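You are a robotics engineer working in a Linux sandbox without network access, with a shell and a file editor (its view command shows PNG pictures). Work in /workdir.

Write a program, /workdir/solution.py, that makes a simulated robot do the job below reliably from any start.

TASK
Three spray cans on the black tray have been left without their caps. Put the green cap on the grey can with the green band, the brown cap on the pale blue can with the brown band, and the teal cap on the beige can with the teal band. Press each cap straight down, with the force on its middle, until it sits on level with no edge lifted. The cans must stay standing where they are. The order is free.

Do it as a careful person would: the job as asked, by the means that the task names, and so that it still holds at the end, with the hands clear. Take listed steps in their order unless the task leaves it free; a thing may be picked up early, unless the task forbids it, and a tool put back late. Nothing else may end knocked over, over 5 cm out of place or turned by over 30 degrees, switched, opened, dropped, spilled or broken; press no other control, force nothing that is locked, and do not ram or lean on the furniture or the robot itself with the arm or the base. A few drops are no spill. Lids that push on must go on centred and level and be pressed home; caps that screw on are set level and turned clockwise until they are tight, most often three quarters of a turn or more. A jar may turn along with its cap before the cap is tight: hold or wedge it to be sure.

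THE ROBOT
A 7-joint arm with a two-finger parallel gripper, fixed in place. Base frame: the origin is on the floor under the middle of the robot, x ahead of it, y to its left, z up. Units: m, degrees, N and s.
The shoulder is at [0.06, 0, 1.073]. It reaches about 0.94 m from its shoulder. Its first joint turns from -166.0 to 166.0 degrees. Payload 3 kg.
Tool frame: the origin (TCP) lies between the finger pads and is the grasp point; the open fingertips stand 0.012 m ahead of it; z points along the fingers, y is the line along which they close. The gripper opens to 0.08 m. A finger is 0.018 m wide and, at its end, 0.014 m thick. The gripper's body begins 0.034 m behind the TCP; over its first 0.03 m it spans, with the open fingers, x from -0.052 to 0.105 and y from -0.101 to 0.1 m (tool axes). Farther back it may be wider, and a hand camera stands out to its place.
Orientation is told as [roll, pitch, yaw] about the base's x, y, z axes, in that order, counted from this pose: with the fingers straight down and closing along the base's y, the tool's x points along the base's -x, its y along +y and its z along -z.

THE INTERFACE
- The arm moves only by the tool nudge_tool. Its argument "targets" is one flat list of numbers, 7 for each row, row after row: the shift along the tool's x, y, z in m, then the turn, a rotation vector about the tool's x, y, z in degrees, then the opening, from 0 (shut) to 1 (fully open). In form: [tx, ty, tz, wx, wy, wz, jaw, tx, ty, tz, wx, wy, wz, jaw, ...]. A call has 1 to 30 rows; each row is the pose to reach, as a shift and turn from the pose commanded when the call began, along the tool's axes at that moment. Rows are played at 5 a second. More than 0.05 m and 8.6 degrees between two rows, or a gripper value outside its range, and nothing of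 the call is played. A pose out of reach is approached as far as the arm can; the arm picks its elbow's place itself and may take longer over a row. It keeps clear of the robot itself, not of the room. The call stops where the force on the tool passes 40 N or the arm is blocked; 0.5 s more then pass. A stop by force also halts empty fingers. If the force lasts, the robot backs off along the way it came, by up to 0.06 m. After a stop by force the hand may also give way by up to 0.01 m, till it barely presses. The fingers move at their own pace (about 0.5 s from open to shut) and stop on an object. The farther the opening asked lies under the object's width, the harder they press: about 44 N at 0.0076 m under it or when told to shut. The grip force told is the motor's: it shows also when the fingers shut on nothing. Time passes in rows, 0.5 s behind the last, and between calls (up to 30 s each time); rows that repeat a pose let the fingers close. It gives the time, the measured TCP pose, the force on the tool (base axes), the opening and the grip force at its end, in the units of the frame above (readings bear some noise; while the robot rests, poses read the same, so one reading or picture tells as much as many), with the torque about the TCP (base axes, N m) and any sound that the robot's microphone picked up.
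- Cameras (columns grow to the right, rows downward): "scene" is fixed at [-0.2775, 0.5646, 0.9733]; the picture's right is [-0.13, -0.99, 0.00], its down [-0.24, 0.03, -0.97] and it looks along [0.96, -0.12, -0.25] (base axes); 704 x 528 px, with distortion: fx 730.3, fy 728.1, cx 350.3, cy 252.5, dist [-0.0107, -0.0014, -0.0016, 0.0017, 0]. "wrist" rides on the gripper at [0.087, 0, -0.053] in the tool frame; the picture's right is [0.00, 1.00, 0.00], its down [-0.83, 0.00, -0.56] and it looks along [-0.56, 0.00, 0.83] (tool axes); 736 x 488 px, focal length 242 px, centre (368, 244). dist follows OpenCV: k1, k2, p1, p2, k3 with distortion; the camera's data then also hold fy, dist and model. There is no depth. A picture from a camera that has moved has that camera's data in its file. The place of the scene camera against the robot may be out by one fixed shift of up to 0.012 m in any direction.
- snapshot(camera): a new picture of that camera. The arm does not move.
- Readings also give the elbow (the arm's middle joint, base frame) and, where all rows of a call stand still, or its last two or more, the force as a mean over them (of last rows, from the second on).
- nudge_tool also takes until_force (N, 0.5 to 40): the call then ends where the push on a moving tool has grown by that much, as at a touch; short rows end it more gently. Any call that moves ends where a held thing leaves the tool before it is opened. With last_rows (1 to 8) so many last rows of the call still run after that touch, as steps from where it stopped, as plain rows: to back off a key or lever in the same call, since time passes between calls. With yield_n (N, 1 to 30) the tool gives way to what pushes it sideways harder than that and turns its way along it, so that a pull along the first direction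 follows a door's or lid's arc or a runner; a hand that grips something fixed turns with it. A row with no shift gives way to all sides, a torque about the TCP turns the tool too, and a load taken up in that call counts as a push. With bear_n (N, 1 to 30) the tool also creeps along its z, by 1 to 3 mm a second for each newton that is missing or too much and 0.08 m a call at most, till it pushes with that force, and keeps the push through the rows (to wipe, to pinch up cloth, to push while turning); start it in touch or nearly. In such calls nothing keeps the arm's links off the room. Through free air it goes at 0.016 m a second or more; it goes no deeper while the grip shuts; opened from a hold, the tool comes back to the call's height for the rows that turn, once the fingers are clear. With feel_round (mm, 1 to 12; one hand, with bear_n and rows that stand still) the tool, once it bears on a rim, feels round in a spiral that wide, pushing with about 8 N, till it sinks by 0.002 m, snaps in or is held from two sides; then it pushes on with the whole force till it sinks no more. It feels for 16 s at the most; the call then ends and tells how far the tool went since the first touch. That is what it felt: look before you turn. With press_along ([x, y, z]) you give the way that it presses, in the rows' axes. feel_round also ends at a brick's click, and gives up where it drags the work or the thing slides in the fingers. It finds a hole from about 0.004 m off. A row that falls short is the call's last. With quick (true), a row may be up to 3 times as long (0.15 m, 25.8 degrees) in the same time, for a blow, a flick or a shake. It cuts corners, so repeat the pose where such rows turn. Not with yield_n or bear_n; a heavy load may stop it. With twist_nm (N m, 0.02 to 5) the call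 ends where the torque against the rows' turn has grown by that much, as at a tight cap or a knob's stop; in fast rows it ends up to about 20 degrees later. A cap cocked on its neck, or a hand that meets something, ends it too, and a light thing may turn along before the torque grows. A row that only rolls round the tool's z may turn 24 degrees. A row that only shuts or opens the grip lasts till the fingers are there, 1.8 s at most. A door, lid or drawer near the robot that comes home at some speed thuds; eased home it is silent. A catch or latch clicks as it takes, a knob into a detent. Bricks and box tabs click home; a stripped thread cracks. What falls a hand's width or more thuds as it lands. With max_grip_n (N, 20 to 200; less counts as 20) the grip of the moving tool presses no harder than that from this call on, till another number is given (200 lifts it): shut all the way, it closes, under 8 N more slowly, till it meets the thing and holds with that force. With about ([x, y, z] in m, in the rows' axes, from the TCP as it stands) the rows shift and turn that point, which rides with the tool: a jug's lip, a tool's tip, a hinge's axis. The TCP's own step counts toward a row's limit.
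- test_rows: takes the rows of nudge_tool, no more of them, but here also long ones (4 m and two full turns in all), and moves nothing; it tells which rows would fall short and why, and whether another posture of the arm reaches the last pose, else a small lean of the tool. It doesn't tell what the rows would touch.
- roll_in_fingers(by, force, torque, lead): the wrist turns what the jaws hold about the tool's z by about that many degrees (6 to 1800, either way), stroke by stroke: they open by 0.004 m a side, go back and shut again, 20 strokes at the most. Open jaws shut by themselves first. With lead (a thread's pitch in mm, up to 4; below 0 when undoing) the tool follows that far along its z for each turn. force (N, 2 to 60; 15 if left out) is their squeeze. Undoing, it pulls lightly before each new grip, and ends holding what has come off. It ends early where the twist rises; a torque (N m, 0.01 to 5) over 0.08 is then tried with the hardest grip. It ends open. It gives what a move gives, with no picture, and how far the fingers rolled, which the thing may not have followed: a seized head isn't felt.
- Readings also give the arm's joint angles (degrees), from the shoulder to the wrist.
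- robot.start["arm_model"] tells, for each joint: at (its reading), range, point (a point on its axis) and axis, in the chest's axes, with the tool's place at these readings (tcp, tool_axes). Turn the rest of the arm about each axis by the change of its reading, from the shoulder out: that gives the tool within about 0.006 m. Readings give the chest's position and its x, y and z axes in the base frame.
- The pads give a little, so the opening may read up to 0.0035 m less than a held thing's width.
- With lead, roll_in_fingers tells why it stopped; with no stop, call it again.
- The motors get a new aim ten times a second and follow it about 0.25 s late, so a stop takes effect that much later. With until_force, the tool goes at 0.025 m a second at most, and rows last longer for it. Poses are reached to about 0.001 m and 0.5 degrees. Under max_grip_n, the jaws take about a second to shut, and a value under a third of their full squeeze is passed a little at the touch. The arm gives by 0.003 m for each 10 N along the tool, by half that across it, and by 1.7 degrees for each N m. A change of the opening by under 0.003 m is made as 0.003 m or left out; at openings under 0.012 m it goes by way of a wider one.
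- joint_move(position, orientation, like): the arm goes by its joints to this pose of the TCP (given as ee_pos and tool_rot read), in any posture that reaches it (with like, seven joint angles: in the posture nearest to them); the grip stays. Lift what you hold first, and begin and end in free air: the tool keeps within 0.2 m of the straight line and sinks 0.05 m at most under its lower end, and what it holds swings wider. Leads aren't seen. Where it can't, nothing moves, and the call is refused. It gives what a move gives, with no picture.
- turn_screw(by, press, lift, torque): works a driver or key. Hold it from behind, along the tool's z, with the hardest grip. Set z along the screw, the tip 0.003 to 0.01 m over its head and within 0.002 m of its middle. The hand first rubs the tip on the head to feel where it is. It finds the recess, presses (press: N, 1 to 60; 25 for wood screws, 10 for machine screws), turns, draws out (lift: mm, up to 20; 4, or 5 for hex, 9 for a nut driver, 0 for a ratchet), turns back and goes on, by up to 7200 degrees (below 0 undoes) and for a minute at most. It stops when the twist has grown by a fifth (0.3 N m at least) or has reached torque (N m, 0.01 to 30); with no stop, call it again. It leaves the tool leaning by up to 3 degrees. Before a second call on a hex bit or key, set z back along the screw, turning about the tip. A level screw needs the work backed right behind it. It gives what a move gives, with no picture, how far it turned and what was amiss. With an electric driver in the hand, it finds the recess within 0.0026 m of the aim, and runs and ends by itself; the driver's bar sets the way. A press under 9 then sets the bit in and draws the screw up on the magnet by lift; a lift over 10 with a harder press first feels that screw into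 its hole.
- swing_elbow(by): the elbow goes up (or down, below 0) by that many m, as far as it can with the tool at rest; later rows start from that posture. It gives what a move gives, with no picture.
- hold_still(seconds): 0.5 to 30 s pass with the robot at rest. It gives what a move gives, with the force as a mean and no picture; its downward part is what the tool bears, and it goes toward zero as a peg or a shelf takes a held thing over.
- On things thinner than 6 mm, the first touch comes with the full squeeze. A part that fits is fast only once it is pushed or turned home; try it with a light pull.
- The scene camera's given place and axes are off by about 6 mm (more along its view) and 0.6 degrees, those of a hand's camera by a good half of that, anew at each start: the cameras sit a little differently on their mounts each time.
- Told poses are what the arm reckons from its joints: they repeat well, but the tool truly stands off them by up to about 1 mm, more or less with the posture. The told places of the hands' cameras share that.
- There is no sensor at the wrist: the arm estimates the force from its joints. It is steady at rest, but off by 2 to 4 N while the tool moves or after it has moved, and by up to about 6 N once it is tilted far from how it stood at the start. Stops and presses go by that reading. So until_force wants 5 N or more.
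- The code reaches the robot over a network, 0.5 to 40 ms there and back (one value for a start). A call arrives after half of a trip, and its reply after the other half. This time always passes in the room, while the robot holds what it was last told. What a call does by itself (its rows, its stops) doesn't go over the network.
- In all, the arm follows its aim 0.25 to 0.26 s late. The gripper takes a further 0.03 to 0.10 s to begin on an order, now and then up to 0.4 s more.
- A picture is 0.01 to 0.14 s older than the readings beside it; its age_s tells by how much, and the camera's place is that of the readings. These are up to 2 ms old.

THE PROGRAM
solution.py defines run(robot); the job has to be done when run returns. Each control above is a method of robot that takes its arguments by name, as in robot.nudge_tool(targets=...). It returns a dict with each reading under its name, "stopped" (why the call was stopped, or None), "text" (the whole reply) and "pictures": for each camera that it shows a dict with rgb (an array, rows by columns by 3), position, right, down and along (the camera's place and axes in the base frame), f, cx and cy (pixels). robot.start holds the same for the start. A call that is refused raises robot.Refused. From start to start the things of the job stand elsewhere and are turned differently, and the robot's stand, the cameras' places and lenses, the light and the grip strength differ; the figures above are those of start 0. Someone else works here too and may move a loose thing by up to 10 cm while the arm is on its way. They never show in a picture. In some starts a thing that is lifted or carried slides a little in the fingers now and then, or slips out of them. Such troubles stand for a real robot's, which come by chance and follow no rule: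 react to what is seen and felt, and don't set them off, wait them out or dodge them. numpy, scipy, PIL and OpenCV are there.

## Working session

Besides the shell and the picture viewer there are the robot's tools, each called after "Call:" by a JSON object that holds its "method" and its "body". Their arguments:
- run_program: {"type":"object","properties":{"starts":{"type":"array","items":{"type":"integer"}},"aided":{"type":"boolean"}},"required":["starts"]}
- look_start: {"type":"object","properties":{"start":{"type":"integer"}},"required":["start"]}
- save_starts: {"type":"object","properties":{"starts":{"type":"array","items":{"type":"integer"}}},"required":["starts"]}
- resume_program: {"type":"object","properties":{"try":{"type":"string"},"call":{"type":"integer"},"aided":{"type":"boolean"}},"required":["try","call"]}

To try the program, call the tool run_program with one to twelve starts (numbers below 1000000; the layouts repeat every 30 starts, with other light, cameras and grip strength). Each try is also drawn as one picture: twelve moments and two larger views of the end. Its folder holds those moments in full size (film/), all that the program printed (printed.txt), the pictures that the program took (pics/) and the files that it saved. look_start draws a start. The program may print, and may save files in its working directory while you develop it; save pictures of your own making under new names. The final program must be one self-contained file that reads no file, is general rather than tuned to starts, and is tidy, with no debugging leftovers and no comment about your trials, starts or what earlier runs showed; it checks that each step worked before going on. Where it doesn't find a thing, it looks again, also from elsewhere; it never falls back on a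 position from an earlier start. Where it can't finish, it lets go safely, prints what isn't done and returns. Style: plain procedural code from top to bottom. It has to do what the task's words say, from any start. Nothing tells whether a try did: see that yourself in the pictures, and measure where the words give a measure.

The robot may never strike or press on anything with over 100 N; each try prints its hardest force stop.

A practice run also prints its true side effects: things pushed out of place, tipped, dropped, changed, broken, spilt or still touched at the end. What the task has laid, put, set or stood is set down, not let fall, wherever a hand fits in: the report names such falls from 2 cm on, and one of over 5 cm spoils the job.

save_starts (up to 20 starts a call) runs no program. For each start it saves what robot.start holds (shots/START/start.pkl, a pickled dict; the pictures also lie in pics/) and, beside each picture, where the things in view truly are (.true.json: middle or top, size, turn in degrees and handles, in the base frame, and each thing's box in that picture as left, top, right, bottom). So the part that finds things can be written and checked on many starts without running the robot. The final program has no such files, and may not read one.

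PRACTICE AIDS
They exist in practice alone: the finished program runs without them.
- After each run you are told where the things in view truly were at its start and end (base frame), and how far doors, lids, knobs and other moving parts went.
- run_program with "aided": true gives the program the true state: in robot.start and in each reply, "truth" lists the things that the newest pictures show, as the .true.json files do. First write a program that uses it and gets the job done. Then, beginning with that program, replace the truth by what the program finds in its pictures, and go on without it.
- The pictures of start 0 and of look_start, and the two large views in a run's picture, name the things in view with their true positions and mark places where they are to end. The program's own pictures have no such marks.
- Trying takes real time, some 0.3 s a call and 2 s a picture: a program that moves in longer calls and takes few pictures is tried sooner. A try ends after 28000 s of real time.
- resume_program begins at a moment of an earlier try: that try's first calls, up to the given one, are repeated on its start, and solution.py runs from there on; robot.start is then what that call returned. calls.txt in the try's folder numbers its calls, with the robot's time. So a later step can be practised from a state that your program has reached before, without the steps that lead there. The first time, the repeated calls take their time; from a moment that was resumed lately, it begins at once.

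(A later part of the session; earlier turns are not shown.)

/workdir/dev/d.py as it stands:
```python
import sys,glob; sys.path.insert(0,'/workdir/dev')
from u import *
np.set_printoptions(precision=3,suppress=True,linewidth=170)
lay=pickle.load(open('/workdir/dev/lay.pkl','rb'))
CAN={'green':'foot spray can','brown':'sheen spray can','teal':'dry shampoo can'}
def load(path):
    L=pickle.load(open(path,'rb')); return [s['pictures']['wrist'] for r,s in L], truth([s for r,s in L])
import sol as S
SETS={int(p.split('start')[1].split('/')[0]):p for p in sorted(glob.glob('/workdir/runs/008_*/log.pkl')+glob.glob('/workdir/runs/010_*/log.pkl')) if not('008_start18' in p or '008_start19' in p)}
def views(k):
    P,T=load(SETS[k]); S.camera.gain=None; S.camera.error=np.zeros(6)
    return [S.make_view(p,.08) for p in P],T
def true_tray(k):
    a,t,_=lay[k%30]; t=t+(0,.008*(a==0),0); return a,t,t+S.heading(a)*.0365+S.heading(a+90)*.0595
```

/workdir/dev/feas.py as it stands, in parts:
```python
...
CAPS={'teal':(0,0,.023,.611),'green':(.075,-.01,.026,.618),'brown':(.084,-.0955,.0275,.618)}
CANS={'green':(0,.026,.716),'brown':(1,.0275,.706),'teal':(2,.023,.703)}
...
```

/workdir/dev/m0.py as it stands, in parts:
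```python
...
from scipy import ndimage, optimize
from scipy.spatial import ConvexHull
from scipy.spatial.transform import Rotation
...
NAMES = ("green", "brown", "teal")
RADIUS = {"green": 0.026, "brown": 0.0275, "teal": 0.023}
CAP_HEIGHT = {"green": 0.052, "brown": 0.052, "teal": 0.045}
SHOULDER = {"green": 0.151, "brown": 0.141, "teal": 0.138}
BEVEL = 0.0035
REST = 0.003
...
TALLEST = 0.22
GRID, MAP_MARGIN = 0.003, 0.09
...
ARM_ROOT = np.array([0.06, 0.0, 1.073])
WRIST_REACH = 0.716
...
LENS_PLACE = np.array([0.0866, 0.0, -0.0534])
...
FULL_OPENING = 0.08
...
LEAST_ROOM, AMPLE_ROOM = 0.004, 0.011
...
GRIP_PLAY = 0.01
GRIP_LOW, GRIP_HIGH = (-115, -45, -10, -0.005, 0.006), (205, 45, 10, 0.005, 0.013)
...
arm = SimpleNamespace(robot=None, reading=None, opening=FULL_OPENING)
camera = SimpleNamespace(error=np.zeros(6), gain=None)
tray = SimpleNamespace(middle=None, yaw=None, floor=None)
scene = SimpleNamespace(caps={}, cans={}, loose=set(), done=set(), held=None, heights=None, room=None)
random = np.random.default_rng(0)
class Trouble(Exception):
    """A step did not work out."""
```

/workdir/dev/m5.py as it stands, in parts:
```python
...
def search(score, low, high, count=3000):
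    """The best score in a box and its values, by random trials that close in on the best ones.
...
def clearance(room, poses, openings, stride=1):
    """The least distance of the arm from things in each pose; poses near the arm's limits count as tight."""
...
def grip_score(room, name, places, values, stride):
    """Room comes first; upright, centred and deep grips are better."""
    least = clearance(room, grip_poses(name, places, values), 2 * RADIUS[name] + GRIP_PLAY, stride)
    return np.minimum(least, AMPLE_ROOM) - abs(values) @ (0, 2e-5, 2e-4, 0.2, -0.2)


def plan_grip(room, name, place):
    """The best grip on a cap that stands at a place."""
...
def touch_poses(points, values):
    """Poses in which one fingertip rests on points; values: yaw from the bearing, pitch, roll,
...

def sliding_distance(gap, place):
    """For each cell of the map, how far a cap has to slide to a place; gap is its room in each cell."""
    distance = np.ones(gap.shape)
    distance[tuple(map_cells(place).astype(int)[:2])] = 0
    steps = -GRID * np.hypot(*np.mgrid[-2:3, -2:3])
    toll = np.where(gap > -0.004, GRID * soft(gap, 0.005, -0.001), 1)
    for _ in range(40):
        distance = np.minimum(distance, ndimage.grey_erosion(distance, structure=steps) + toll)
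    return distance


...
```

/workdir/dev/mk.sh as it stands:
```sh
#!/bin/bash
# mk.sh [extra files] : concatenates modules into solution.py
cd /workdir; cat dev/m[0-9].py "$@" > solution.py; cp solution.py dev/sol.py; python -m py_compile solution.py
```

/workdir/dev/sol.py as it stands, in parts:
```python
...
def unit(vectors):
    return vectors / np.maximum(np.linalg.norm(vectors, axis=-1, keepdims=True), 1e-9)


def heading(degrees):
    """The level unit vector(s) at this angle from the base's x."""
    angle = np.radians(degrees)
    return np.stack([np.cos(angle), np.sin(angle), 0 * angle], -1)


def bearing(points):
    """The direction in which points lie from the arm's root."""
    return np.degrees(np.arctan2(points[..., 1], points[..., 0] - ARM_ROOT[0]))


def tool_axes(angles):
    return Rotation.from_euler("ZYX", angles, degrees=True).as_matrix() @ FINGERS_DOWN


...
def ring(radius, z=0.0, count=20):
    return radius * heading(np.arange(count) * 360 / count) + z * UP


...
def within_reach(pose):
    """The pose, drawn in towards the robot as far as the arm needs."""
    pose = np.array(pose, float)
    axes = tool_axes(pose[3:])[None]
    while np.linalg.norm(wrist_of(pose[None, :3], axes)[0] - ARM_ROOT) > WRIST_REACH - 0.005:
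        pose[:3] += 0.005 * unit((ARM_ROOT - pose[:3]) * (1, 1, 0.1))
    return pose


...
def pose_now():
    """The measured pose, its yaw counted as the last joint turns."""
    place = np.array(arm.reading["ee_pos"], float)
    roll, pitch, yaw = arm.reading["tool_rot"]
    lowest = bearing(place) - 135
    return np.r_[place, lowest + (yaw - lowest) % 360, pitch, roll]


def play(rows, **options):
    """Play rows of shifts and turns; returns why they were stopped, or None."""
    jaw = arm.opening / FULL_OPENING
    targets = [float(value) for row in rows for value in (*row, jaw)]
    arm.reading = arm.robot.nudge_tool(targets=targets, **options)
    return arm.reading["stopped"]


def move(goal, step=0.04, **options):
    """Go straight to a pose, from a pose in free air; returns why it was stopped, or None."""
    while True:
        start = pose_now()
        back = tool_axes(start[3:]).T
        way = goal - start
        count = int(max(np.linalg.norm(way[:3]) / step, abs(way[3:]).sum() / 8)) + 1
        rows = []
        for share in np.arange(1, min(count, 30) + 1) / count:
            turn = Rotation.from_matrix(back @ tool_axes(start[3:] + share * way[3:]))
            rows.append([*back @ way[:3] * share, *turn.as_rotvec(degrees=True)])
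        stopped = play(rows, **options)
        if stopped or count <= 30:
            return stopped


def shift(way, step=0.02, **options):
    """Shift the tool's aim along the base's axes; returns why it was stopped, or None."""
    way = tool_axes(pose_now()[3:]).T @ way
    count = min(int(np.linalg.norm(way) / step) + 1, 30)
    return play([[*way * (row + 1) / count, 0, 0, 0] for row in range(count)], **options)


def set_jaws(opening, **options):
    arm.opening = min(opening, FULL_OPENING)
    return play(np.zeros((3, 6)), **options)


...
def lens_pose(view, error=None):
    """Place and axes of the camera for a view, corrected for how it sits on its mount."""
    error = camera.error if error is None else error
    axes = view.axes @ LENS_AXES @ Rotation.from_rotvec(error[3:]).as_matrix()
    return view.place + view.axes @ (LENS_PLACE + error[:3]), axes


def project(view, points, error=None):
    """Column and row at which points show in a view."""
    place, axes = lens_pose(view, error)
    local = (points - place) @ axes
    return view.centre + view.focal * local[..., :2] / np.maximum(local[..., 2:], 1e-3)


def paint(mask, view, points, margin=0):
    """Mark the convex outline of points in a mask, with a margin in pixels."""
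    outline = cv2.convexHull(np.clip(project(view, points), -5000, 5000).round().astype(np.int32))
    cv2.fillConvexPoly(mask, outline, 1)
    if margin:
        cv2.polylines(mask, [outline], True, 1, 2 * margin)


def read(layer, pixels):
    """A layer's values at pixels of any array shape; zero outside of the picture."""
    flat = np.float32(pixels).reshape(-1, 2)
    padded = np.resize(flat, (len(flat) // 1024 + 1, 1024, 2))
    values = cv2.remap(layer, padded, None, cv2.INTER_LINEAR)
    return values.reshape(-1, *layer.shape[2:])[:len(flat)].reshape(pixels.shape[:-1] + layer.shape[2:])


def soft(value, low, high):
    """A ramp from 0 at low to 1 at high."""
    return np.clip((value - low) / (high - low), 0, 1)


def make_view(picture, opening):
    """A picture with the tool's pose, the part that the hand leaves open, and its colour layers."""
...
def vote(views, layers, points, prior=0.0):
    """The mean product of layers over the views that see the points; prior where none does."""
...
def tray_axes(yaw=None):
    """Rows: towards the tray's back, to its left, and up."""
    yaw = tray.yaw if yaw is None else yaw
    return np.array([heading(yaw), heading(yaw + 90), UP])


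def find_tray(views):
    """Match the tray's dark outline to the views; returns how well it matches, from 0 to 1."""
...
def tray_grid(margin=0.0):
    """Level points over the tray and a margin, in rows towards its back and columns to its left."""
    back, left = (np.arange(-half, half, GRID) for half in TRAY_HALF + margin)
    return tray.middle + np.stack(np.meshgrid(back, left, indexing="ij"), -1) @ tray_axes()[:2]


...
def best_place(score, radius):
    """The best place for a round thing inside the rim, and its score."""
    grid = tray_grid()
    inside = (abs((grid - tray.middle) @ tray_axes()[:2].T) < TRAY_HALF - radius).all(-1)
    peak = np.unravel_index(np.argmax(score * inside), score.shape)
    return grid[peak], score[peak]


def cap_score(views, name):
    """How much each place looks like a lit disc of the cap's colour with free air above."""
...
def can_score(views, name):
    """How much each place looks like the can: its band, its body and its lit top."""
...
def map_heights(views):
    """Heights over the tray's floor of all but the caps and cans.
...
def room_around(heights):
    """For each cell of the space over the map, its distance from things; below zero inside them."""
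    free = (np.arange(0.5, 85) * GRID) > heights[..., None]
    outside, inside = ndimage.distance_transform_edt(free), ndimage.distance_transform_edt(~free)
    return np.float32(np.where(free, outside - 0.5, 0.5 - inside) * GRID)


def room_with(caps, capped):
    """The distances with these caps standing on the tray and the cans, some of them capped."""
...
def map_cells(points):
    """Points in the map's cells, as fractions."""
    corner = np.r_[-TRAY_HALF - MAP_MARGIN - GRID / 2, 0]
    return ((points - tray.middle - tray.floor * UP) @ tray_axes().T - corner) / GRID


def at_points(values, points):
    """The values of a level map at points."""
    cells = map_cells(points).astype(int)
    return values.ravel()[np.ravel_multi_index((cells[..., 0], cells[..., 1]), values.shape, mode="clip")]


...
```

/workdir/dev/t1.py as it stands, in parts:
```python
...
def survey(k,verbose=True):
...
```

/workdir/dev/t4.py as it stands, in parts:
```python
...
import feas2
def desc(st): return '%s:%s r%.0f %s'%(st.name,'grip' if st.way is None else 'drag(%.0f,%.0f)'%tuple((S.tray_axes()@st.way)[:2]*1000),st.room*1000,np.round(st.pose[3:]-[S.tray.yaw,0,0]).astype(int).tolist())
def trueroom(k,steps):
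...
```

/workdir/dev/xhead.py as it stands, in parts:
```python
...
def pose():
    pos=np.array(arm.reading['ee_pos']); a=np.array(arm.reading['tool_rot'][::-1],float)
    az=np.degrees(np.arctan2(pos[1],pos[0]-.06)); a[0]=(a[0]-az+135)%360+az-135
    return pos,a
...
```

```bash
cd /workdir; cp dev/m5.py dev/old_m5.txt; python - <<'E'
s=open('/workdir/dev/m5.py').read()
i=s.index('def sliding_distance')
s=s[:i]+'''def touch_clearance(room, name, points, values, stride=1):
    """The clearance of such touches on a cap's top, which the other finger must not meet."""
    poses, openings = touch_poses(points, values), abs(values[:, 3])
    lowest = tool_axes(poses[:, 3:])[:, 2, 1] * np.sign(values[:, 3]) < -0.08
    return np.where(lowest | (openings > 2 * RADIUS[name] + 0.012), clearance(room, poses, openings, stride), -0.02)


def best_everywhere(score, places, low, high):
    """The best score at each of many places, which hand their best values on to their neighbours."""
    low, high, rows = np.array(low, float), np.array(high, float), np.arange(len(places))
    near = np.argsort(np.linalg.norm(places[:, None] - places, axis=-1))[:, :9]
    values, best = random.uniform(low, high, (len(places), len(low))), np.full(len(places), -1.0)
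    for turn, spread in enumerate(np.geomspace(0.15, 0.01, 90)):
        trials = values[near[rows, random.integers(near.shape[1], size=len(rows))]]
        trials = np.clip(trials + random.normal(size=trials.shape) * spread * (high - low), low, high)
        if turn < 45 and turn % 3 < 2:
            trials = random.uniform(low, high, trials.shape)
        scores = score(places, trials)
        values[scores > best], best = trials[scores > best], np.maximum(best, scores)
    return best


def risk(room):
    return 3 * soft(room, AMPLE_ROOM, LEAST_ROOM) ** 2


def sliding_distance(toll, place):
    """For each cell of the map, how far a cap has to slide to a place, with the cells' tolls."""
    distance = np.full(toll.shape, 9.0)
    distance[tuple(map_cells(place).astype(int)[:2])] = 0
    steps = -GRID * np.hypot(*np.mgrid[-2:3, -2:3])
    for _ in range(45):
        distance = np.minimum(distance, ndimage.grey_erosion(distance, structure=steps) + toll)
    return distance


def plan_slide(room, name, place):
    """Where to slide a cap so that it can be gripped, by a way along which a fingertip reaches it."""
    grid = tray_grid(MAP_MARGIN)
    gap = (ndimage.distance_transform_edt(room[:, :, 8] > 0) - 0.5) * GRID - RADIUS[name]
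    lattice = place + 0.012 * np.mgrid[-13:14, -13:14].reshape(2, -1).T @ tray_axes()[:2]
    places = lattice[(at_points(gap, lattice) > -0.004) & (np.linalg.norm(lattice - place, axis=1) < 0.16)]
    if not len(places):
        return None
    top = (tray.floor + CAP_HEIGHT[name]) * UP
    touch = best_everywhere(lambda places, values: touch_clearance(room, name, places + top, values, 2),
                            places, TOUCH_LOW, TOUCH_HIGH)
    grip = best_everywhere(lambda places, values: grip_score(room, name, places, values, 2),
                           places, GRIP_LOW, GRIP_HIGH)
    touch = touch[KDTree(places).query(grid)[1]]
    toll = np.where((gap > -0.004) & (touch > -0.002), GRID * soft(gap, 0.005, -0.001) + 0.01 * risk(touch), 9)
    costs = 1 + 12 * at_points(sliding_distance(toll, place), places) + risk(grip - 0.002)
    costs[(grip < LEAST_ROOM + 0.003) | (at_points(gap, places) < 0.002)
          | (np.linalg.norm(places - place, axis=1) < 0.006)] = 99
    if costs.min() < 20:
        return SimpleNamespace(name=name, cost=costs.min(), goal=places[costs.argmin()], gap=gap, toll=toll)


def plan_stroke(room, slide):
    """The best stroke of a fingertip on a cap's top towards the goal of a slide.

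    The finger rests behind the top's middle, so that the cap slides and does not tip.
    """
    name, place = slide.name, scene.caps[slide.name]
    distance = sliding_distance(slide.toll, slide.goal)
    least_gap = min(at_points(slide.gap, place), 0.003) - 0.0011

    def strokes(values):
        ways = heading(values[:, 4] + bearing(place))
        aside = RADIUS[name] * (values[:, 6:] * np.cross(UP, ways) - 0.28 * ways)
        return place + aside + (tray.floor + CAP_HEIGHT[name]) * UP, ways * values[:, 5:6]

    def rooms(values, stride):
        points, ways = strokes(values)
        return np.min([touch_clearance(room, name, points + share * ways, values, stride)
                       for share in np.linspace(0, 1, 2 if stride > 1 else 5)], 0)

    def score(values, stride):
        ways = strokes(values)[1]
        gain = at_points(distance, place) - at_points(distance, place + ways)
        gaps = at_points(slide.gap, place + ways[:, None] * np.linspace(0.1, 1, 10)[:, None])
        fits = (gain > 0.004) & (gaps.min(1) >= least_gap)
        scores = np.full(len(values), -1.0)
        if fits.any():
            least = rooms(values[fits], stride)
            scores[fits] = (np.minimum(least, AMPLE_ROOM) + 3 * np.minimum(least - LEAST_ROOM - 0.002, 0)
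                            + 0.15 * np.minimum(gain[fits], 2 * values[fits, 5])
                            - abs(values[fits]) @ (0, 1e-5, 1e-5, 0, 0, 0, 0.002))
        return scores

    best, values = search(score, (*TOUCH_LOW, 0, 0.008, -0.5), (*TOUCH_HIGH, 360, 0.08, 0.5), 60000)
    points, ways = strokes(values[None])
    return SimpleNamespace(name=name, pose=touch_poses(points, values[None])[0], opening=abs(values[3]),
                           way=ways[0], room=rooms(values[None], 1)[0] if best > -1 else -1)


def plan_steps():
    """Grips and slides, in order, that get the most caps on their cans with the most room."""
    queue, best, count = [(0.0, 0, 0.0, [], dict(scene.caps))], (0, 0.0, []), 0
    for _ in range(20):
        if not queue:
            break
        _, _, cost, steps, caps = heapq.heappop(queue)
        best = max(best, (len(scene.caps) - len(caps), -cost, steps), key=lambda entry: entry[:2])
        if not caps:
            break
        capped = scene.done | scene.loose | set(scene.caps) - set(caps)
        options = []
        for name, place in caps.items():
            others = {other: caps[other] for other in caps if other != name}
            room = room_with(others, capped)
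            grip = plan_grip(room, name, place)
            if grip.room >= LEAST_ROOM:
                options.append((grip, risk(grip.room), others))
            slide = plan_slide(room, name, place) if grip.room < AMPLE_ROOM - 0.004 else None
            if slide and not steps:
                slide.stroke = plan_stroke(room, slide)
            if slide and (steps or slide.stroke.room >= LEAST_ROOM):
                options.append((slide, slide.cost, {**others, name: slide.goal}))
        stuck = len(caps) - len({step.name for step, _, _ in options})
        for step, price, after in options:
            count += 1
            heapq.heappush(queue, (cost + price + 3 * len(after) + 5 * stuck, count, cost + price, steps + [step], after))
    return best[2]


'''
open('/workdir/dev/m5.py','w').write(s)
s=open('/workdir/dev/m0.py').read()
s=s.replace('''
UP = np''','''# The range of a touch: yaw from the bearing, pitch, roll, and the opening, signed by the finger.
TOUCH_LOW, TOUCH_HIGH = (-115, -45, -45, -0.08), (205, 45, 45, 0.08)

UP = np''').replace("import ConvexHull","import ConvexHull, KDTree")
open('/workdir/dev/m0.py','w').write(s)
E
cat > dev/t6.py <<'E'
"""closed-loop planning on true geometry, all layouts"""
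from d import *
import feas, time
def desc(st): return '%s:%s r%.0f %s'%(st.name[0],'G' if st.way is None else 'D(%.0f,%.0f)'%tuple((S.tray_axes()@st.way)[:2]*1000),st.room*1000,str(np.round(st.pose[3:]-[S.tray.yaw,0,0]).astype(int).tolist()).replace(' ',''))
import t1
V,T,S.scene.caps,S.scene.cans=t1.survey(50,False); ROOM=S.room_around(S.map_heights(V))
def setup(k):
    a,t,c=true_tray(k); S.tray.middle=c; S.tray.yaw=a; S.tray.floor=.566; A=S.tray_axes(); S.scene.room=ROOM
    S.scene.caps={n:t+np.array([u,v,0])@A for n,(u,v,_,_) in feas.CAPS.items()}; S.scene.cans={n:np.r_[lay[k][2][i],0] for n,(i,_,_) in feas.CANS.items()}; S.scene.done=set()
for k in map(int,sys.argv[1:]):
    setup(k); t0=time.time(); o=[]
    while S.scene.caps and len(o)<14:
        st=S.plan_steps()
        if not st: break
        st=getattr(st[0],'stroke',st[0]); o.append(desc(st))
        if st.way is None: del S.scene.caps[st.name]; S.scene.done.add(st.name)
        else: S.scene.caps[st.name]=S.scene.caps[st.name]+st.way
    print(k,'FAIL' if S.scene.caps else 'ok','%.0fs'%(time.time()-t0),' '.join(o),flush=True)
E
dev/mk.sh; cd dev; export OMP_NUM_THREADS=1; (timeout 550 python t6.py 1 11 15 & timeout 550 python t6.py 19 29 18; wait)
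```

```text
19 ok 12s t:G r10 [61,-9,0] g:D(-33,-23) r11 [-17,-26,-7] g:G r11 [-28,-16,0] b:D(-44,24) r15 [199,33,-19] b:G r11 [208,11,0]
1 ok 23s t:G r11 [-57,-25,9] g:D(-20,45) r9 [9,-23,18] g:D(-46,-3) r6 [-77,13,18] g:G r11 [39,-5,1] b:D(-7,12) r10 [-3,-27,-10] b:D(0,29) r6 [14,-23,-11] b:D(-4,9) r5 [163,22,-18] b:D(-4,20) r4 [43,-21,-25] b:D(-3,10) r8 [62,-9,-35] b:D(-8,2) r11 [21,-27,14] b:D(-26,6) r9 [26,-20,10] b:D(-18,14) r11 [22,-12,15] b:G r8 [25,-6,0]
29 FAIL 16s t:G r11 [99,0,-4] b:D(-37,33) r9 [34,-28,10] b:D(-23,-1) r13 [213,18,-15] b:G r12 [213,9,-1]
18 FAIL 18s t:G r9 [26,3,-6] g:D(-17,16) r11 [32,-20,6] g:D(-11,7) r11 [42,-12,-1] g:D(-14,3) r12 [25,-16,6] g:G r7 [22,-7,0]
11 ok 24s t:G r12 [170,1,-2] b:D(-31,26) r11 [57,-15,-8] b:D(-24,0) r14 [208,22,-7] b:G r12 [42,-9,0] g:D(-13,-3) r6 [56,-23,-4] g:D(-10,-8) r12 [5,-22,20] g:D(-18,-8) r11 [-3,-19,19] g:D(-27,-18) r13 [3,-11,14] g:G r12 [77,2,0]
15 ok 7s t:G r11 [-33,2,0] g:G r9 [47,-29,0] b:D(-23,24) r17 [34,-22,6] b:G r10 [16,-12,0]
```

```bash
cd /workdir
python - <<'E'
s=open('/workdir/dev/m1.py').read()
s=s.replace("> WRIST_REACH - 0.005:\n        pose[:3] += 0.005 * unit((ARM_ROOT - pose[:3]) * (1, 1, 0.1))","> WRIST_REACH + 0.001:\n        pose[:3] += 0.002 * unit((ARM_ROOT - pose[:3]) * (1, 1, 0.1))")
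i=s.index('def move('); j=s.index('def shift(')
s=s[:i]+'''def move(goal, step=0.04, **options):
    """Go straight to a pose, from a pose in free air; returns why it was stopped, or None."""
    start = pose_now()
    way = goal - start
    count = int(max(np.linalg.norm(way[:3]) / step, abs(way[3:]).sum() / 7.5)) + 1
    poses = [within_reach(start + way * (row + 1) / count) for row in range(count)]
    for first in range(0, count, 30):
        start = pose_now()
        back = tool_axes(start[3:]).T
        rows = [[*back @ (pose[:3] - start[:3]),
                 *Rotation.from_matrix(back @ tool_axes(pose[3:])).as_rotvec(degrees=True)]
                for pose in poses[first:first + 30]]
        stopped = play(rows, **options)
        if stopped:
            return stopped


'''+s[j:]
s=s.replace("def move(goal, step=0.04","def move(goal, step=0.035")
open('/workdir/dev/m1.py','w').write(s)
E
cat > dev/m6.py <<'E'
# ---------------------------------------------------------------- a close look at a cap

def cap_match(views, name, middles, axes, shells):
    """How well the outlines of caps with these middles and axes fit the views, from 0 to 1."""
    radius, half = RADIUS[name], CAP_HEIGHT[name] / 2
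    arc, side = np.linspace(-0.94, 0.94, 16), np.linspace(-0.8, 0.7, 7)
    total = 0
    for view in views:
        towards = lens_pose(view)[0] - middles
        above = np.sum(towards * axes, 1, keepdims=True)
        front = towards - above * axes
        spread = np.arccos(np.minimum(radius / np.linalg.norm(front, axis=1, keepdims=True), 1))
        angles = np.hstack([np.where(end * above > half, np.pi + (np.pi - spread) * arc, spread * arc) for end in (1, -1)]
                           + [sign * spread + 0 * side for sign in (1, -1)])[..., None]
        outward = np.cos(angles) * unit(front)[:, None] + np.sin(angles) * np.cross(axes, unit(front))[:, None]
        ends = np.repeat([1, -1, 0], [len(arc), len(arc), 2 * len(side)])[:, None]
        heights = np.r_[np.ones(len(arc)), -np.ones(len(arc)), side, side][:, None] * half
        bevel = (ends > 0) * 0.4 * BEVEL
        points = middles[:, None] + (radius - bevel) * outward + (heights - bevel) * axes[:, None]
        normals = unit(outward + ends * axes[:, None])
        for shell in shells:
            inner, outer = project(view, points - shell * normals), project(view, points + shell * normals)
            step = np.linalg.norm(read(view.rgb, inner) - read(view.rgb, outer), axis=-1)
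            layer = getattr(view, name)
            fit = read(layer, inner) * (0.6 * step / (step + 12) + 0.4 * (1 - read(layer, outer)))
            seen = read(view.open, outer)
            total = total + np.mean(seen * fit + (1 - seen) * 0.3, 1)
    return total / len(views) / len(shells)


def fit_cap(views, name, middle, axis, frame, shifts, turns):
    """The middle and axis of a cap that is within these shifts and turns, along the frame's axes, of a guess.

    Returns them with how well they fit.
    """
    def poses(values):
        return middle + values[:, :3] @ frame.T, Rotation.from_rotvec(values[:, 3:] @ frame.T, degrees=True).apply(axis)

    scale = np.linalg.norm(lens_pose(views[0])[0] - middle) / views[0].focal
    bounds = np.r_[shifts, turns] + 1e-6

    def score(values, stride):
        shells = (0.004,) if stride > 1 else (0.003, 1.5 * scale)
        return cap_match(views, name, *poses(values), shells) - 0.01 * np.sum((values / bounds) ** 2, 1)

    quality, values = search(score, -bounds, bounds)
    middles, axes = poses(values[None])
    return middles[0], axes[0], quality


def cap_corners(name, middle, axis):
    """Points round both ends of a cap."""
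    turn = Rotation.align_vectors([axis], [UP])[0]
    return middle + turn.apply(np.vstack([ring(RADIUS[name], end * CAP_HEIGHT[name] / 2) for end in (1, -1)]))


def hide_held_cap(view):
    """The view without the part that the cap in the hand covers."""
    if scene.held:
        hidden = np.zeros(view.open.shape, np.uint8)
        corners = cap_corners(scene.held.name, scene.held.middle, scene.held.axis)
        paint(hidden, view, view.place + corners @ view.axes.T, margin=8)
        view.open = view.open * (1 - hidden)
    return view


E
cat > dev/m7.py <<'E'
# ---------------------------------------------------------------- surveying

def must(stopped):
    """A move that was to run to its end."""
    if stopped:
        raise Trouble(stopped)


def safe_height():
    return tray.floor + TALLEST + 0.065


def rise():
    """Go straight up till hand and cap are above all things on the tray."""
    missing = safe_height() - pose_now()[2]
    if missing > 0.005:
        must(shift(missing * UP, step=0.03))


def travel(pose, height=None):
    """Go over the things on the tray to above a pose."""
    rise()
    must(move(np.r_[pose[:2], height or safe_height(), pose[3:]]))


def view_from(back, left, yaw, pitch, height):
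    """Look with the camera over a place, which is told from the tray's middle along its axes."""
    angles = (bearing(tray.middle) + yaw, pitch, 0)
    place = tray.middle + (back, left, 0) @ tray_axes() - tool_axes(angles) @ LENS_PLACE
    travel(within_reach([*place[:2], height, *angles]), height)
    return hide_held_cap(look())


def search_tray():
    """Look round from high up till the tray is found; its outline is then known roughly."""
    must(shift(max(SEARCH_HEIGHT - pose_now()[2], 0) * UP, step=0.03))
    views = []
    for bearings in ((50, 15), (-20, -55), (85, 120)):
        for angle in bearings:
            must(move(np.r_[(ARM_ROOT + 0.45 * heading(angle))[:2], SEARCH_HEIGHT, angle, 5, 0]))
            views.append(look())
        if find_tray(views[-2:]) > 0.12:
            tray.floor = min(tray.floor, SEARCH_HEIGHT - 0.35)
            closer = [view_from(*spot, SEARCH_HEIGHT - 0.04) for spot in HIGH_VIEWS]
            if find_tray(views[-2:] + closer) > 0.2:
                return views[-2:] + closer
    raise Trouble("the black tray was not found")


def survey(views=None):
    """Look at the tray from all round and renew all that is known of the things on it."""
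    if views is None:
        jitter = np.r_[random.uniform(-0.02, 0.02, 2), 0, 0]
        views = [view_from(*spot + jitter, safe_height() + 0.15) for spot in HIGH_VIEWS]
    else:
        jitter = np.zeros(4)
    views = views + [view_from(*spot + jitter, safe_height()) for spot in LOW_VIEWS]
    rim = (rim_outline, None, tray.middle)
    if scene.room is None:
        fit_outlines(views, [rim], calibrate=True, windows=(14, 8, 4))

    scene.caps, scene.cans, scene.loose = {}, {}, set()
    for name in NAMES:
        place, score = best_place(can_score(views, name), RADIUS[name])
        if score < 0.25:
            raise Trouble(f"the can for the {name} cap was not found")
        scene.cans[name] = place
        if name in scene.done or (scene.held and scene.held.name == name):
            continue
        top = place + ring(0.012, tray.floor + SHOULDER[name] + REST + CAP_HEIGHT[name])
        place, score = best_place(cap_score(views, name), RADIUS[name])
        if score > 0.5:
            scene.caps[name] = place
        elif vote(views, [name, "lit"], top).mean() > 0.7:
            scene.loose.add(name)
    things = ([(cap_outline, name, place) for name, place in scene.caps.items()]
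              + [(can_outline, name, place) for name, place in scene.cans.items()])
    fit_outlines(views, [rim] + things, calibrate=scene.room is None, windows=(6, 3, 2))
    scene.room = room_around(map_heights(views))


def checked_look():
    """A new view, in which no known cap or can may be missing from its place."""
    view = look()
    clear = hide_held_cap(SimpleNamespace(**vars(view)))
    for kind, things in (("cap", scene.caps), ("can", scene.cans)):
        for name, place in things.items():
            heights = [CAP_HEIGHT[name]] if kind == "cap" else [0.09, 0.11, 0.13]
            points = place + np.vstack([ring(0.6 * RADIUS[name], tray.floor + height) for height in heights])
            pixels = project(view, points)
            seen = read(clear.open, pixels) > 0.99
            bare = (read(view.lit, pixels) < 0.3) & (read(getattr(view, name), pixels) < 0.5)
            if seen.mean() > 0.5 and bare[seen].mean() > 0.4:
                raise Trouble(f"the {name} {kind} is no longer in its place")
    return view


# ---------------------------------------------------------------- taking a cap

def find_standing_cap(view, name, reach):
    """Measure anew a cap that stands on the tray within reach of its known place."""
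    guess = scene.caps[name] + (tray.floor + CAP_HEIGHT[name] / 2) * UP
    middle, _, quality = fit_cap([view], name, guess, UP, np.eye(3), (reach, reach, 0), (0, 0, 0))
    if quality < 0.45:
        raise Trouble(f"the {name} cap does not stand where it was expected")
    return middle * (1, 1, 0)


def approach(step, stop):
    """Come down, with checks on the way, to a height above a step's pose; returns the rest of the way."""
    travel(step.pose)
    set_jaws(step.opening)
    arm.reading = arm.robot.swing_elbow(by=0.3)
    for height in (0.13, stop):
        checked_look()
        must(move(step.pose + height * np.eye(6)[2], until_force=8))
    view = checked_look()
    correction = find_standing_cap(view, step.name, 0.012) - scene.caps[step.name]
    if np.linalg.norm(correction) > 0.006:
        raise Trouble(f"the {step.name} cap has moved")
    return step.pose[:3] + correction - view.place


def drag(step):
    """Slide a cap over the tray with a fingertip on its top."""
    rest = approach(step, 0.03)
    must(shift(rest + 0.008 * UP, until_force=8))
    if not shift(-0.016 * UP, step=0.002, until_force=5):
        raise Trouble(f"the finger did not meet the {step.name} cap")
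    must(shift(-0.0025 * UP))
    stopped = shift(step.way, step=0.004)
    must(shift(0.04 * UP) or stopped)
    scene.caps[step.name] = scene.caps[step.name] + step.way
    scene.caps[step.name] = find_standing_cap(look(), step.name, 0.02)


def pick(step):
    """Grip a cap and lift it."""
    name = step.name
    must(shift(approach(step, 0.04), step=0.005, until_force=8))
    set_jaws(0, max_grip_n=20)
    if abs(arm.reading["gripper_width"] - 2 * RADIUS[name]) > 0.006:
        set_jaws(step.opening)
        raise Trouble(f"the jaws did not close on the {name} cap")
    axes = tool_axes(step.pose[3:])
    middle = scene.caps.pop(name) + (tray.floor + CAP_HEIGHT[name] / 2) * UP
    scene.held = SimpleNamespace(name=name, middle=(middle - step.pose[:3]) @ axes, axis=UP @ axes, grip=step.pose)
    rise()


def measure_held_cap():
    """Look at how the cap sits in the hand; returns the view."""
    held, view = scene.held, checked_look()
    if arm.reading["gripper_width"] < RADIUS[held.name]:
        raise Trouble(f"the {held.name} cap has left the hand")
    middle, axis, quality = fit_cap([view], held.name, view.place + view.axes @ held.middle, view.axes @ held.axis,
                                    view.axes, (0.015, 0.006, 0.015), (12, 25, 0))
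    if quality < 0.45:
        raise Trouble(f"the {held.name} cap is not seen well in the hand")
    held.middle, held.axis = (middle - view.place) @ view.axes, axis @ view.axes
    return view


# ---------------------------------------------------------------- putting a cap on

def best_yaw(poses_for, opening, capped):
    """Of the poses that differ by their yaw, one with room enough that is near the present one."""
    now = pose_now()
    poses = poses_for(np.r_[now[3], bearing(now[:3]) + np.arange(-110, 200, 5)])
    rooms = clearance(room_with(scene.caps, capped), poses, opening)
    best = np.argmax(np.minimum(rooms, AMPLE_ROOM + 0.004) - 2e-5 * abs(poses[:, 3] - now[3]))
    return poses[best] if rooms[best] >= LEAST_ROOM else None


def setting_pose():
    """The pose in which the held cap rests level on its can."""
    held = scene.held
    name, axis = held.name, held.axis
    middle = scene.cans[name] + (tray.floor + SHOULDER[name] + REST + CAP_HEIGHT[name] / 2) * UP

    def poses_for(yaws):
        angles = np.c_[yaws, np.tile(np.degrees([np.arcsin(axis[0]), np.arctan2(axis[1], -axis[2])]), (len(yaws), 1))]
        return np.c_[middle - tool_axes(angles) @ held.middle, angles]

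    pose = best_yaw(poses_for, 2 * RADIUS[name] + GRIP_PLAY, scene.done | scene.loose)
    if pose is None:
        raise Trouble(f"there is no room to put the {name} cap on")
    return pose


def confirm_can(view, name):
    """Check that a can's outline is where it should be."""
    place = scene.cans[name].copy()
    share = fit_outlines([hide_held_cap(view)], [(can_outline, name, place)], windows=(12, 4, 2))[0]
    if share > 0.2 and np.linalg.norm(place - scene.cans[name]) > 0.006:
        raise Trouble(f"the can for the {name} cap has moved")


def set_on_can():
    """Carry the held cap over its can, lower it till it rests there and let go."""
    name = scene.held.name
    measure_held_cap()
    travel(setting_pose())
    confirm_can(measure_held_cap(), name)
    for _ in range(4):
        pose = setting_pose()
        if abs(pose[3] - pose_now()[3]) > 1:
            travel(pose)
        must(move(pose + 0.045 * np.eye(6)[2], step=0.015))
        view = measure_held_cap()
        rest = setting_pose() - np.r_[view.place, pose_now()[3:]]
        if np.linalg.norm(rest[:2]) < 0.005 and np.linalg.norm(rest[3:]) < 4:
            break
    else:
        raise Trouble(f"the {name} cap does not stay put in the hand")
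    must(shift(rest[:3] * (1, 1, 0)))
    stopped = shift((rest[2] - 0.001) * UP, step=0.004, until_force=5)
    if stopped and pose_now()[2] > view.place[2] + rest[2] + 0.01:
        raise Trouble(f"the {name} cap met something above its seat")
    set_jaws(2 * RADIUS[name] + GRIP_PLAY)
    scene.held = None
    scene.loose.add(name)
    must(shift(0.045 * UP))


def find_cap_on_can(name):
    """Measure a cap that sits on its can; returns the middle of its top, its tilt and the view."""
    view = checked_look()
    guess = scene.cans[name] + (tray.floor + SHOULDER[name] + REST + CAP_HEIGHT[name] / 2) * UP
    middle, axis, quality = fit_cap([view], name, guess, UP, np.eye(3), (0.008, 0.008, 0.006), (10, 10, 0))
    if quality < 0.45:
        raise Trouble(f"the {name} cap is not seen on its can")
    return middle + axis * CAP_HEIGHT[name] / 2, np.degrees(np.arccos(min(axis[2], 1))), view


def press(name):
    """Press a cap home with the shut fingertips on the middle of its top."""
    top = scene.cans[name] + (tray.floor + SHOULDER[name] + REST + CAP_HEIGHT[name]) * UP
    for lean in (0, 6, 12, 18):
        def poses_for(yaws):
            pitches = -lean * np.sign(np.cos(np.radians(yaws - bearing(top))))
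            angles = np.c_[yaws, pitches, 0 * yaws]
            tips = np.c_[0.008 * np.sign(pitches) * -1, 0 * yaws, 0.012 + 0 * yaws]
            return np.c_[top - np.einsum("nij,nj->ni", tool_axes(angles), tips), angles]

        pose = best_yaw(poses_for, 0, scene.done | scene.loose - {name})
        if pose is not None:
            break
    else:
        raise Trouble(f"there is no room to press the {name} cap")
    if abs(pose[3] - pose_now()[3]) > 1:
        travel(pose)
    must(move(pose + 0.04 * np.eye(6)[2], step=0.015))
    seen, _, view = find_cap_on_can(name)
    set_jaws(0)
    must(shift(pose[:3] + (seen - top) * (0.5, 0.5, 0) + 0.012 * UP - view.place, until_force=8))
    if not shift(-0.02 * UP, step=0.002, until_force=5):
        raise Trouble(f"the fingers did not meet the {name} cap")

    touch, idle, snapped = pose_now()[:3], arm.reading["force"][2], 0
    for _ in range(30):
        drift = (pose_now()[:3] - touch) * (1, 1, 0)
        stopped = shift(-0.0015 * UP - 0.4 * drift)
        snapped += bool(snapped or "snap" in arm.reading["text"])
        if stopped or snapped > 2 or arm.reading["force"][2] > 36:
            break
    must(shift(0.03 * UP - (pose_now()[:3] - touch) * 0, step=0.006))
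    must(shift(0.035 * UP))
    set_jaws(FULL_OPENING)
    if not snapped:
        raise Trouble(f"the {name} cap did not snap home")
    _, tilt, _ = find_cap_on_can(name)
    scene.loose.remove(name)
    scene.done.add(name)


# ---------------------------------------------------------------- the job

def next_step():
    """Do what comes next."""
    if scene.held:
        set_on_can()
    elif scene.loose:
        press(min(scene.loose))
    else:
        steps = plan_steps()
        if not steps:
            raise Trouble("no cap is seen that can be reached")
        if hasattr(steps[0], "stroke"):
            drag(steps[0].stroke)
        else:
            pick(steps[0])


def back_off():
    """Rise from wherever a step ended, and find out whether the hand still holds its cap."""
    for _ in range(3):
        shift(max(safe_height() - pose_now()[2], 0) * UP)
    if arm.reading["gripper_width"] < 0.03:
        scene.held = None
    if not scene.held:
        set_jaws(FULL_OPENING)


def run(robot):
    arm.robot, arm.reading = robot, robot.start
    views, stale, troubles = search_tray(), True, 0
    for _ in range(60):
        if len(scene.done) == len(NAMES) or troubles > 5:
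            break
        try:
            if stale:
                first, views = views, None
                survey(first)
                stale = False
            next_step()
        except Trouble as trouble:
            print("Looking again:", trouble)
            stale, troubles = True, troubles + 1
            back_off()
    back_off()
    for name in NAMES:
        if name not in scene.done:
            print(f"Not done: the {name} cap is not pressed onto its can.")
E
python - <<'E'
s=open('/workdir/dev/m0.py').read()
s=s.replace('''
UP = np''','''
# Where the camera looks from: back and left from the tray's middle, yaw from its bearing, and pitch.
SEARCH_HEIGHT = 1.04
HIGH_VIEWS = [(-0.13, 0.06, -60, 20), (-0.06, -0.21, 70, 20), (0.06, -0.03, 180, 25)]
LOW_VIEWS = [(0.04, 0.04, 190, 20), (0.1, -0.07, 180, 20), (0.09, -0.18, 160, 25), (-0.01, -0.21, 100, 15),
             (-0.11, -0.16, 45, 10), (-0.2, -0.06, 0, 5), (-0.09, 0.07, -70, 15)]

UP = np''')
open('/workdir/dev/m0.py','w').write(s)
E
cat > dev/xlog.py <<'E'


# ---- dev tracing
import pickle, time, traceback
LOG=[]; TR=open('trace.txt','w')
def note(*a): print(*a,file=TR,flush=True)
def mm(x): return str((np.asarray(x)*1000).round(1).tolist()).replace(' ','')
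def look():
    s=arm.robot.snapshot(camera="wrist"); LOG.append((arm.reading,s)); note('  look',len(LOG)-1)
    return make_view(s["pictures"]["wrist"], arm.reading["gripper_width"])
def wrap(name,after=None,before=None):
    f=globals()[name]
    def g(*a,**k):
        if before: note(name,before(*a,**k))
        r=f(*a,**k)
        if after: note('  '+name,after(r,*a,**k))
        return r
    globals()[name]=g
def sdesc(st): return '%s %s r%.0f %s'%(st.name,'' if st.way is None else mm((tray_axes()@st.way)[:2]),st.room*1000,np.round(st.pose[3:]-[tray.yaw,0,0]).astype(int).tolist())
wrap('pick',before=sdesc); wrap('drag',before=sdesc); wrap('press',before=lambda n:n); wrap('set_on_can',before=lambda:scene.held.name); wrap('back_off',before=lambda:'')
wrap('fit_cap',lambda r,v,n,m,a,fr,*_:'%s d%s tilt%.1f q%.2f'%(n,mm((r[0]-m)@fr),np.degrees(np.arccos(min(r[1]@a,1))),r[2]))
wrap('best_place',lambda r,*a:'%.2f'%r[1]); wrap('find_tray',lambda r,*a:'%.2f floor %.3f'%(r,tray.floor))
wrap('survey',lambda r,*a:'floor %.4f cam %s caps %s cans %s loose %s'%(tray.floor,mm(camera.error),{n:mm(p[:2]) for n,p in scene.caps.items()},{n:mm(p[:2]) for n,p in scene.cans.items()},scene.loose))
wrap('play',lambda r,rows,**k:'%d %s F%s w%.4f %s %s'%(len(rows),mm(arm.reading['ee_pos']),str(arm.reading['force']).replace(' ',''),arm.reading['gripper_width'],(r or '')[:70],[l for l in arm.reading['text'].split('\n') if 'heard' in l] or ''))
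_fo=fit_outlines
def fit_outlines(views,things,**k):
    p=things[-1][2].copy(); r=_fo(views,things,**k); note('  fit_outlines',r.round(2),mm(things[-1][2]-p)); return r
_run=run
def run(robot):
    t0=time.process_time()
    try: _run(robot)
    finally:
        note('cpu',time.process_time()-t0); pickle.dump(LOG,open('log.pkl','wb'))
E
sed -i '/fit_outlines.dbg/d' dev/m3.py; sed -i '/dbg/d' dev/t1.py; dev/mk.sh dev/xlog.py; cat dev/m[0-9].py > dev/sol.py; sed -i 's|cp solution.py dev/sol.py|cat dev/m[0-9].py > dev/sol.py|' dev/mk.sh; wc -l solution.py
```

```text
1208 solution.py
```

Call:
{"method": "run_program", "body": {"starts": [32,38], "aided": true}}

```text
start 32: the program ran to its end; ended at 233 s after 169 calls; force stops 0; side effects: green can/cap tipped; blue can button was pressed out of turn; green can/cap is still touched; picture: runs/011_start32/film.png
truly, at the start (base frame, m): foot spray can middle [0.314, 0.643, 0.649], turned 65.0 degrees; sheen spray can middle [0.446, 0.45, 0.644], turned 37.0 degrees; dry shampoo can middle [0.376, 0.566, 0.643], turned -120.0 degrees; foot spray can button middle [0.314, 0.643, 0.74], slid to -0.0 (shut 0.0, open 0.003); dry shampoo can button middle [0.376, 0.566, 0.727], slid to -0.0 (shut 0.0, open 0.003)
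truly, at the end (base frame, m): foot spray can middle [0.314, 0.643, 0.649], turned 65.0 degrees; sheen spray can middle [0.446, 0.45, 0.645], turned 37.0 degrees; dry shampoo can middle [0.376, 0.566, 0.643], turned -120.0 degrees; foot spray can cap middle [0.388, 0.643, 0.839], turned -67.0 degrees; foot spray can button middle [0.314, 0.643, 0.74], slid to -0.0 (shut 0.0, open 0.003); dry shampoo can button middle [0.376, 0.566, 0.727], slid to -0.0 (shut 0.0, open 0.003); sun lotion bottle flip lid middle [0.514, 0.729, 0.747], turned to -0.0 degrees (shut 0.0, open 150.0); setting spray can cap middle [0.47, 0.761, 0.719], turned 5.0 degrees; face mist bottle spray button middle [0.366, 0.783, 0.724], slid to -0.0 (shut 0.0, open 0.005); foam cleanser bottle pump middle [0.552, 0.686, 0.731], slid to -0.0 (shut 0.0, open 0.014); toothbrush middle [0.318, 0.691, 0.664], turned 12.0 degrees; toothbrush middle [0.339, 0.716, 0.664], turned 85.0 degrees; toothbrush middle [0.287, 0.705, 0.664], turned -60.0 degrees; toothbrush middle [0.322, 0.744, 0.664], turned 157.0 degrees; sheen spray can button middle [0.446, 0.45, 0.73], slid to -0.0 (shut 0.0, open 0.003); toothbrush middle [0.291, 0.737, 0.664], turned -131.0 degrees
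truly, parts that move: foot spray can button slides from 0 (shut) to 3 (open) mm: -0 at the start, -0 to -0 on the way, -0 at the end; dry shampoo can button slides from 0 (shut) to 3 (open) mm: -0 at the start, -0 to -0 on the way, -0 at the end; sheen spray can button slides from 0 (shut) to 3 (open) mm: -0 at the start, -0 to -0 on the way, -0 at the end; sun lotion bottle flip lid turns from 0 (shut) to 150 (open) degrees: -0 at the start, -0 to -0 on the way, -0 at the end; face mist bottle spray button slides from 0 (shut) to 5 (open) mm: -0 at the start, -0 to -0 on the way, -0 at the end; foam cleanser bottle pump slides from 0 (shut) to 14 (open) mm: -0 at the start, -0 to -0 on the way, -0 at the end; body oil spray spray button slides from 0 (shut) to 5 (open) mm: -0 at the start, -0 to -0 on the way, -0 at the end; leave-in spray spray button slides from 0 (shut) to 5 (open) mm: -0 at the start, -0 to -0 on the way, -0 at the end
Looking again: stopped in row 8: the arm was blocked (hand on something outside); the commanded pose is now the measured one
Looking again: there is no room to put the green cap on
Looking again: the can for the teal cap was not found
Looking again: the can for the teal cap was not found
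Looking again: the can for the teal cap was not found
Looking again: the can for the teal cap was not found
Not done: the green cap is not pressed onto its can.
Not done: the brown cap is not pressed onto its can.
Not done: the teal cap is not pressed onto its can.

start 38: the program ran to its end; ended at 421 s after 283 calls; force stops 0; side effects: none; picture: runs/011_start38/film.png
truly, at the start (base frame, m): foot spray can middle [0.677, 0.283, 0.649], turned 20.0 degrees; sheen spray can middle [0.643, 0.045, 0.644], turned 39.0 degrees; dry shampoo can middle [0.673, 0.2, 0.643], turned 138.0 degrees; sheen spray can button middle [0.643, 0.045, 0.73], slid to -0.0 (shut 0.0, open 0.003); dry shampoo can button middle [0.673, 0.2, 0.727], slid to -0.0 (shut 0.0, open 0.003); foot spray can button middle [0.677, 0.283, 0.74], slid to -0.0 (shut 0.0, open 0.003); toothbrush middle [0.714, 0.314, 0.664], turned -33.0 degrees; toothbrush middle [0.701, 0.345, 0.664], turned -105.0 degrees; toothbrush middle [0.746, 0.316, 0.664], turned 40.0 degrees; dental floss box middle [0.603, 0.332, 0.583], turned 2.0 degrees; toothbrush middle [0.726, 0.366, 0.664], turned -176.0 degrees
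truly, at the end (base frame, m): foot spray can middle [0.677, 0.283, 0.649], turned 20.0 degrees; sheen spray can middle [0.643, 0.045, 0.644], turned 39.0 degrees; dry shampoo can middle [0.673, 0.2, 0.643], turned 138.0 degrees; body oil spray spray button middle [0.921, 0.099, 0.764], slid to -0.0 (shut 0.0, open 0.005); leave-in spray spray button middle [0.936, 0.047, 0.759], slid to -0.0 (shut 0.0, open 0.005); foam cleanser bottle pump middle [0.875, 0.145, 0.731], slid to -0.0 (shut 0.0, open 0.014); sun lotion bottle flip lid middle [0.879, 0.202, 0.747], turned to -0.0 degrees (shut 0.0, open 150.0); sheen spray can button middle [0.643, 0.045, 0.73], slid to -0.0 (shut 0.0, open 0.003); leave-in spray middle [0.936, 0.047, 0.656], turned -160.0 degrees; body oil spray middle [0.921, 0.099, 0.658], turned -10.0 degrees; dry shampoo can cap middle [0.68, 0.189, 0.725], turned -33.0 degrees; sheen spray can cap middle [0.819, 0.035, 0.592], turned 0.0 degrees; foam cleanser bottle middle [0.877, 0.143, 0.634], turned -130.0 degrees; setting spray can cap middle [0.87, 0.256, 0.719], turned -40.0 degrees; sun lotion bottle middle [0.879, 0.202, 0.654], turned -50.0 degrees; foot spray can cap middle [0.677, 0.283, 0.745], turned 26.0 degrees
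truly, parts that move: sheen spray can button slides from 0 (shut) to 3 (open) mm: -0 at the start, -0 to -0 on the way, -0 at the end; dry shampoo can button slides from 0 (shut) to 3 (open) mm: -0 at the start, -0 to -0 on the way, -0 at the end; foot spray can button slides from 0 (shut) to 3 (open) mm: -0 at the start, -0 to -0 on the way, -0 at the end; sun lotion bottle flip lid turns from 0 (shut) to 150 (open) degrees: -0 at the start, -0 to -0 on the way, -0 at the end; face mist bottle spray button slides from 0 (shut) to 5 (open) mm: -0 at the start, -0 to -0 on the way, -0 at the end; foam cleanser bottle pump slides from 0 (shut) to 14 (open) mm: -0 at the start, -0 to -0 on the way, -0 at the end; body oil spray spray button slides from 0 (shut) to 5 (open) mm: -0 at the start, -0 to -0 on the way, -0 at the end; leave-in spray spray button slides from 0 (shut) to 5 (open) mm: -0 at the start, -0 to -0 on the way, -0 at the end
Looking again: the teal cap did not snap home
Looking again: the brown cap does not stand where it was expected
Looking again: the brown cap does not stand where it was expected
Looking again: the brown cap does not stand where it was expected
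Looking again: the brown cap does not stand where it was expected
Looking again: the brown cap does not stand where it was expected
Not done: the brown cap is not pressed onto its can.
Not done: the teal cap is not pressed onto its can.
```

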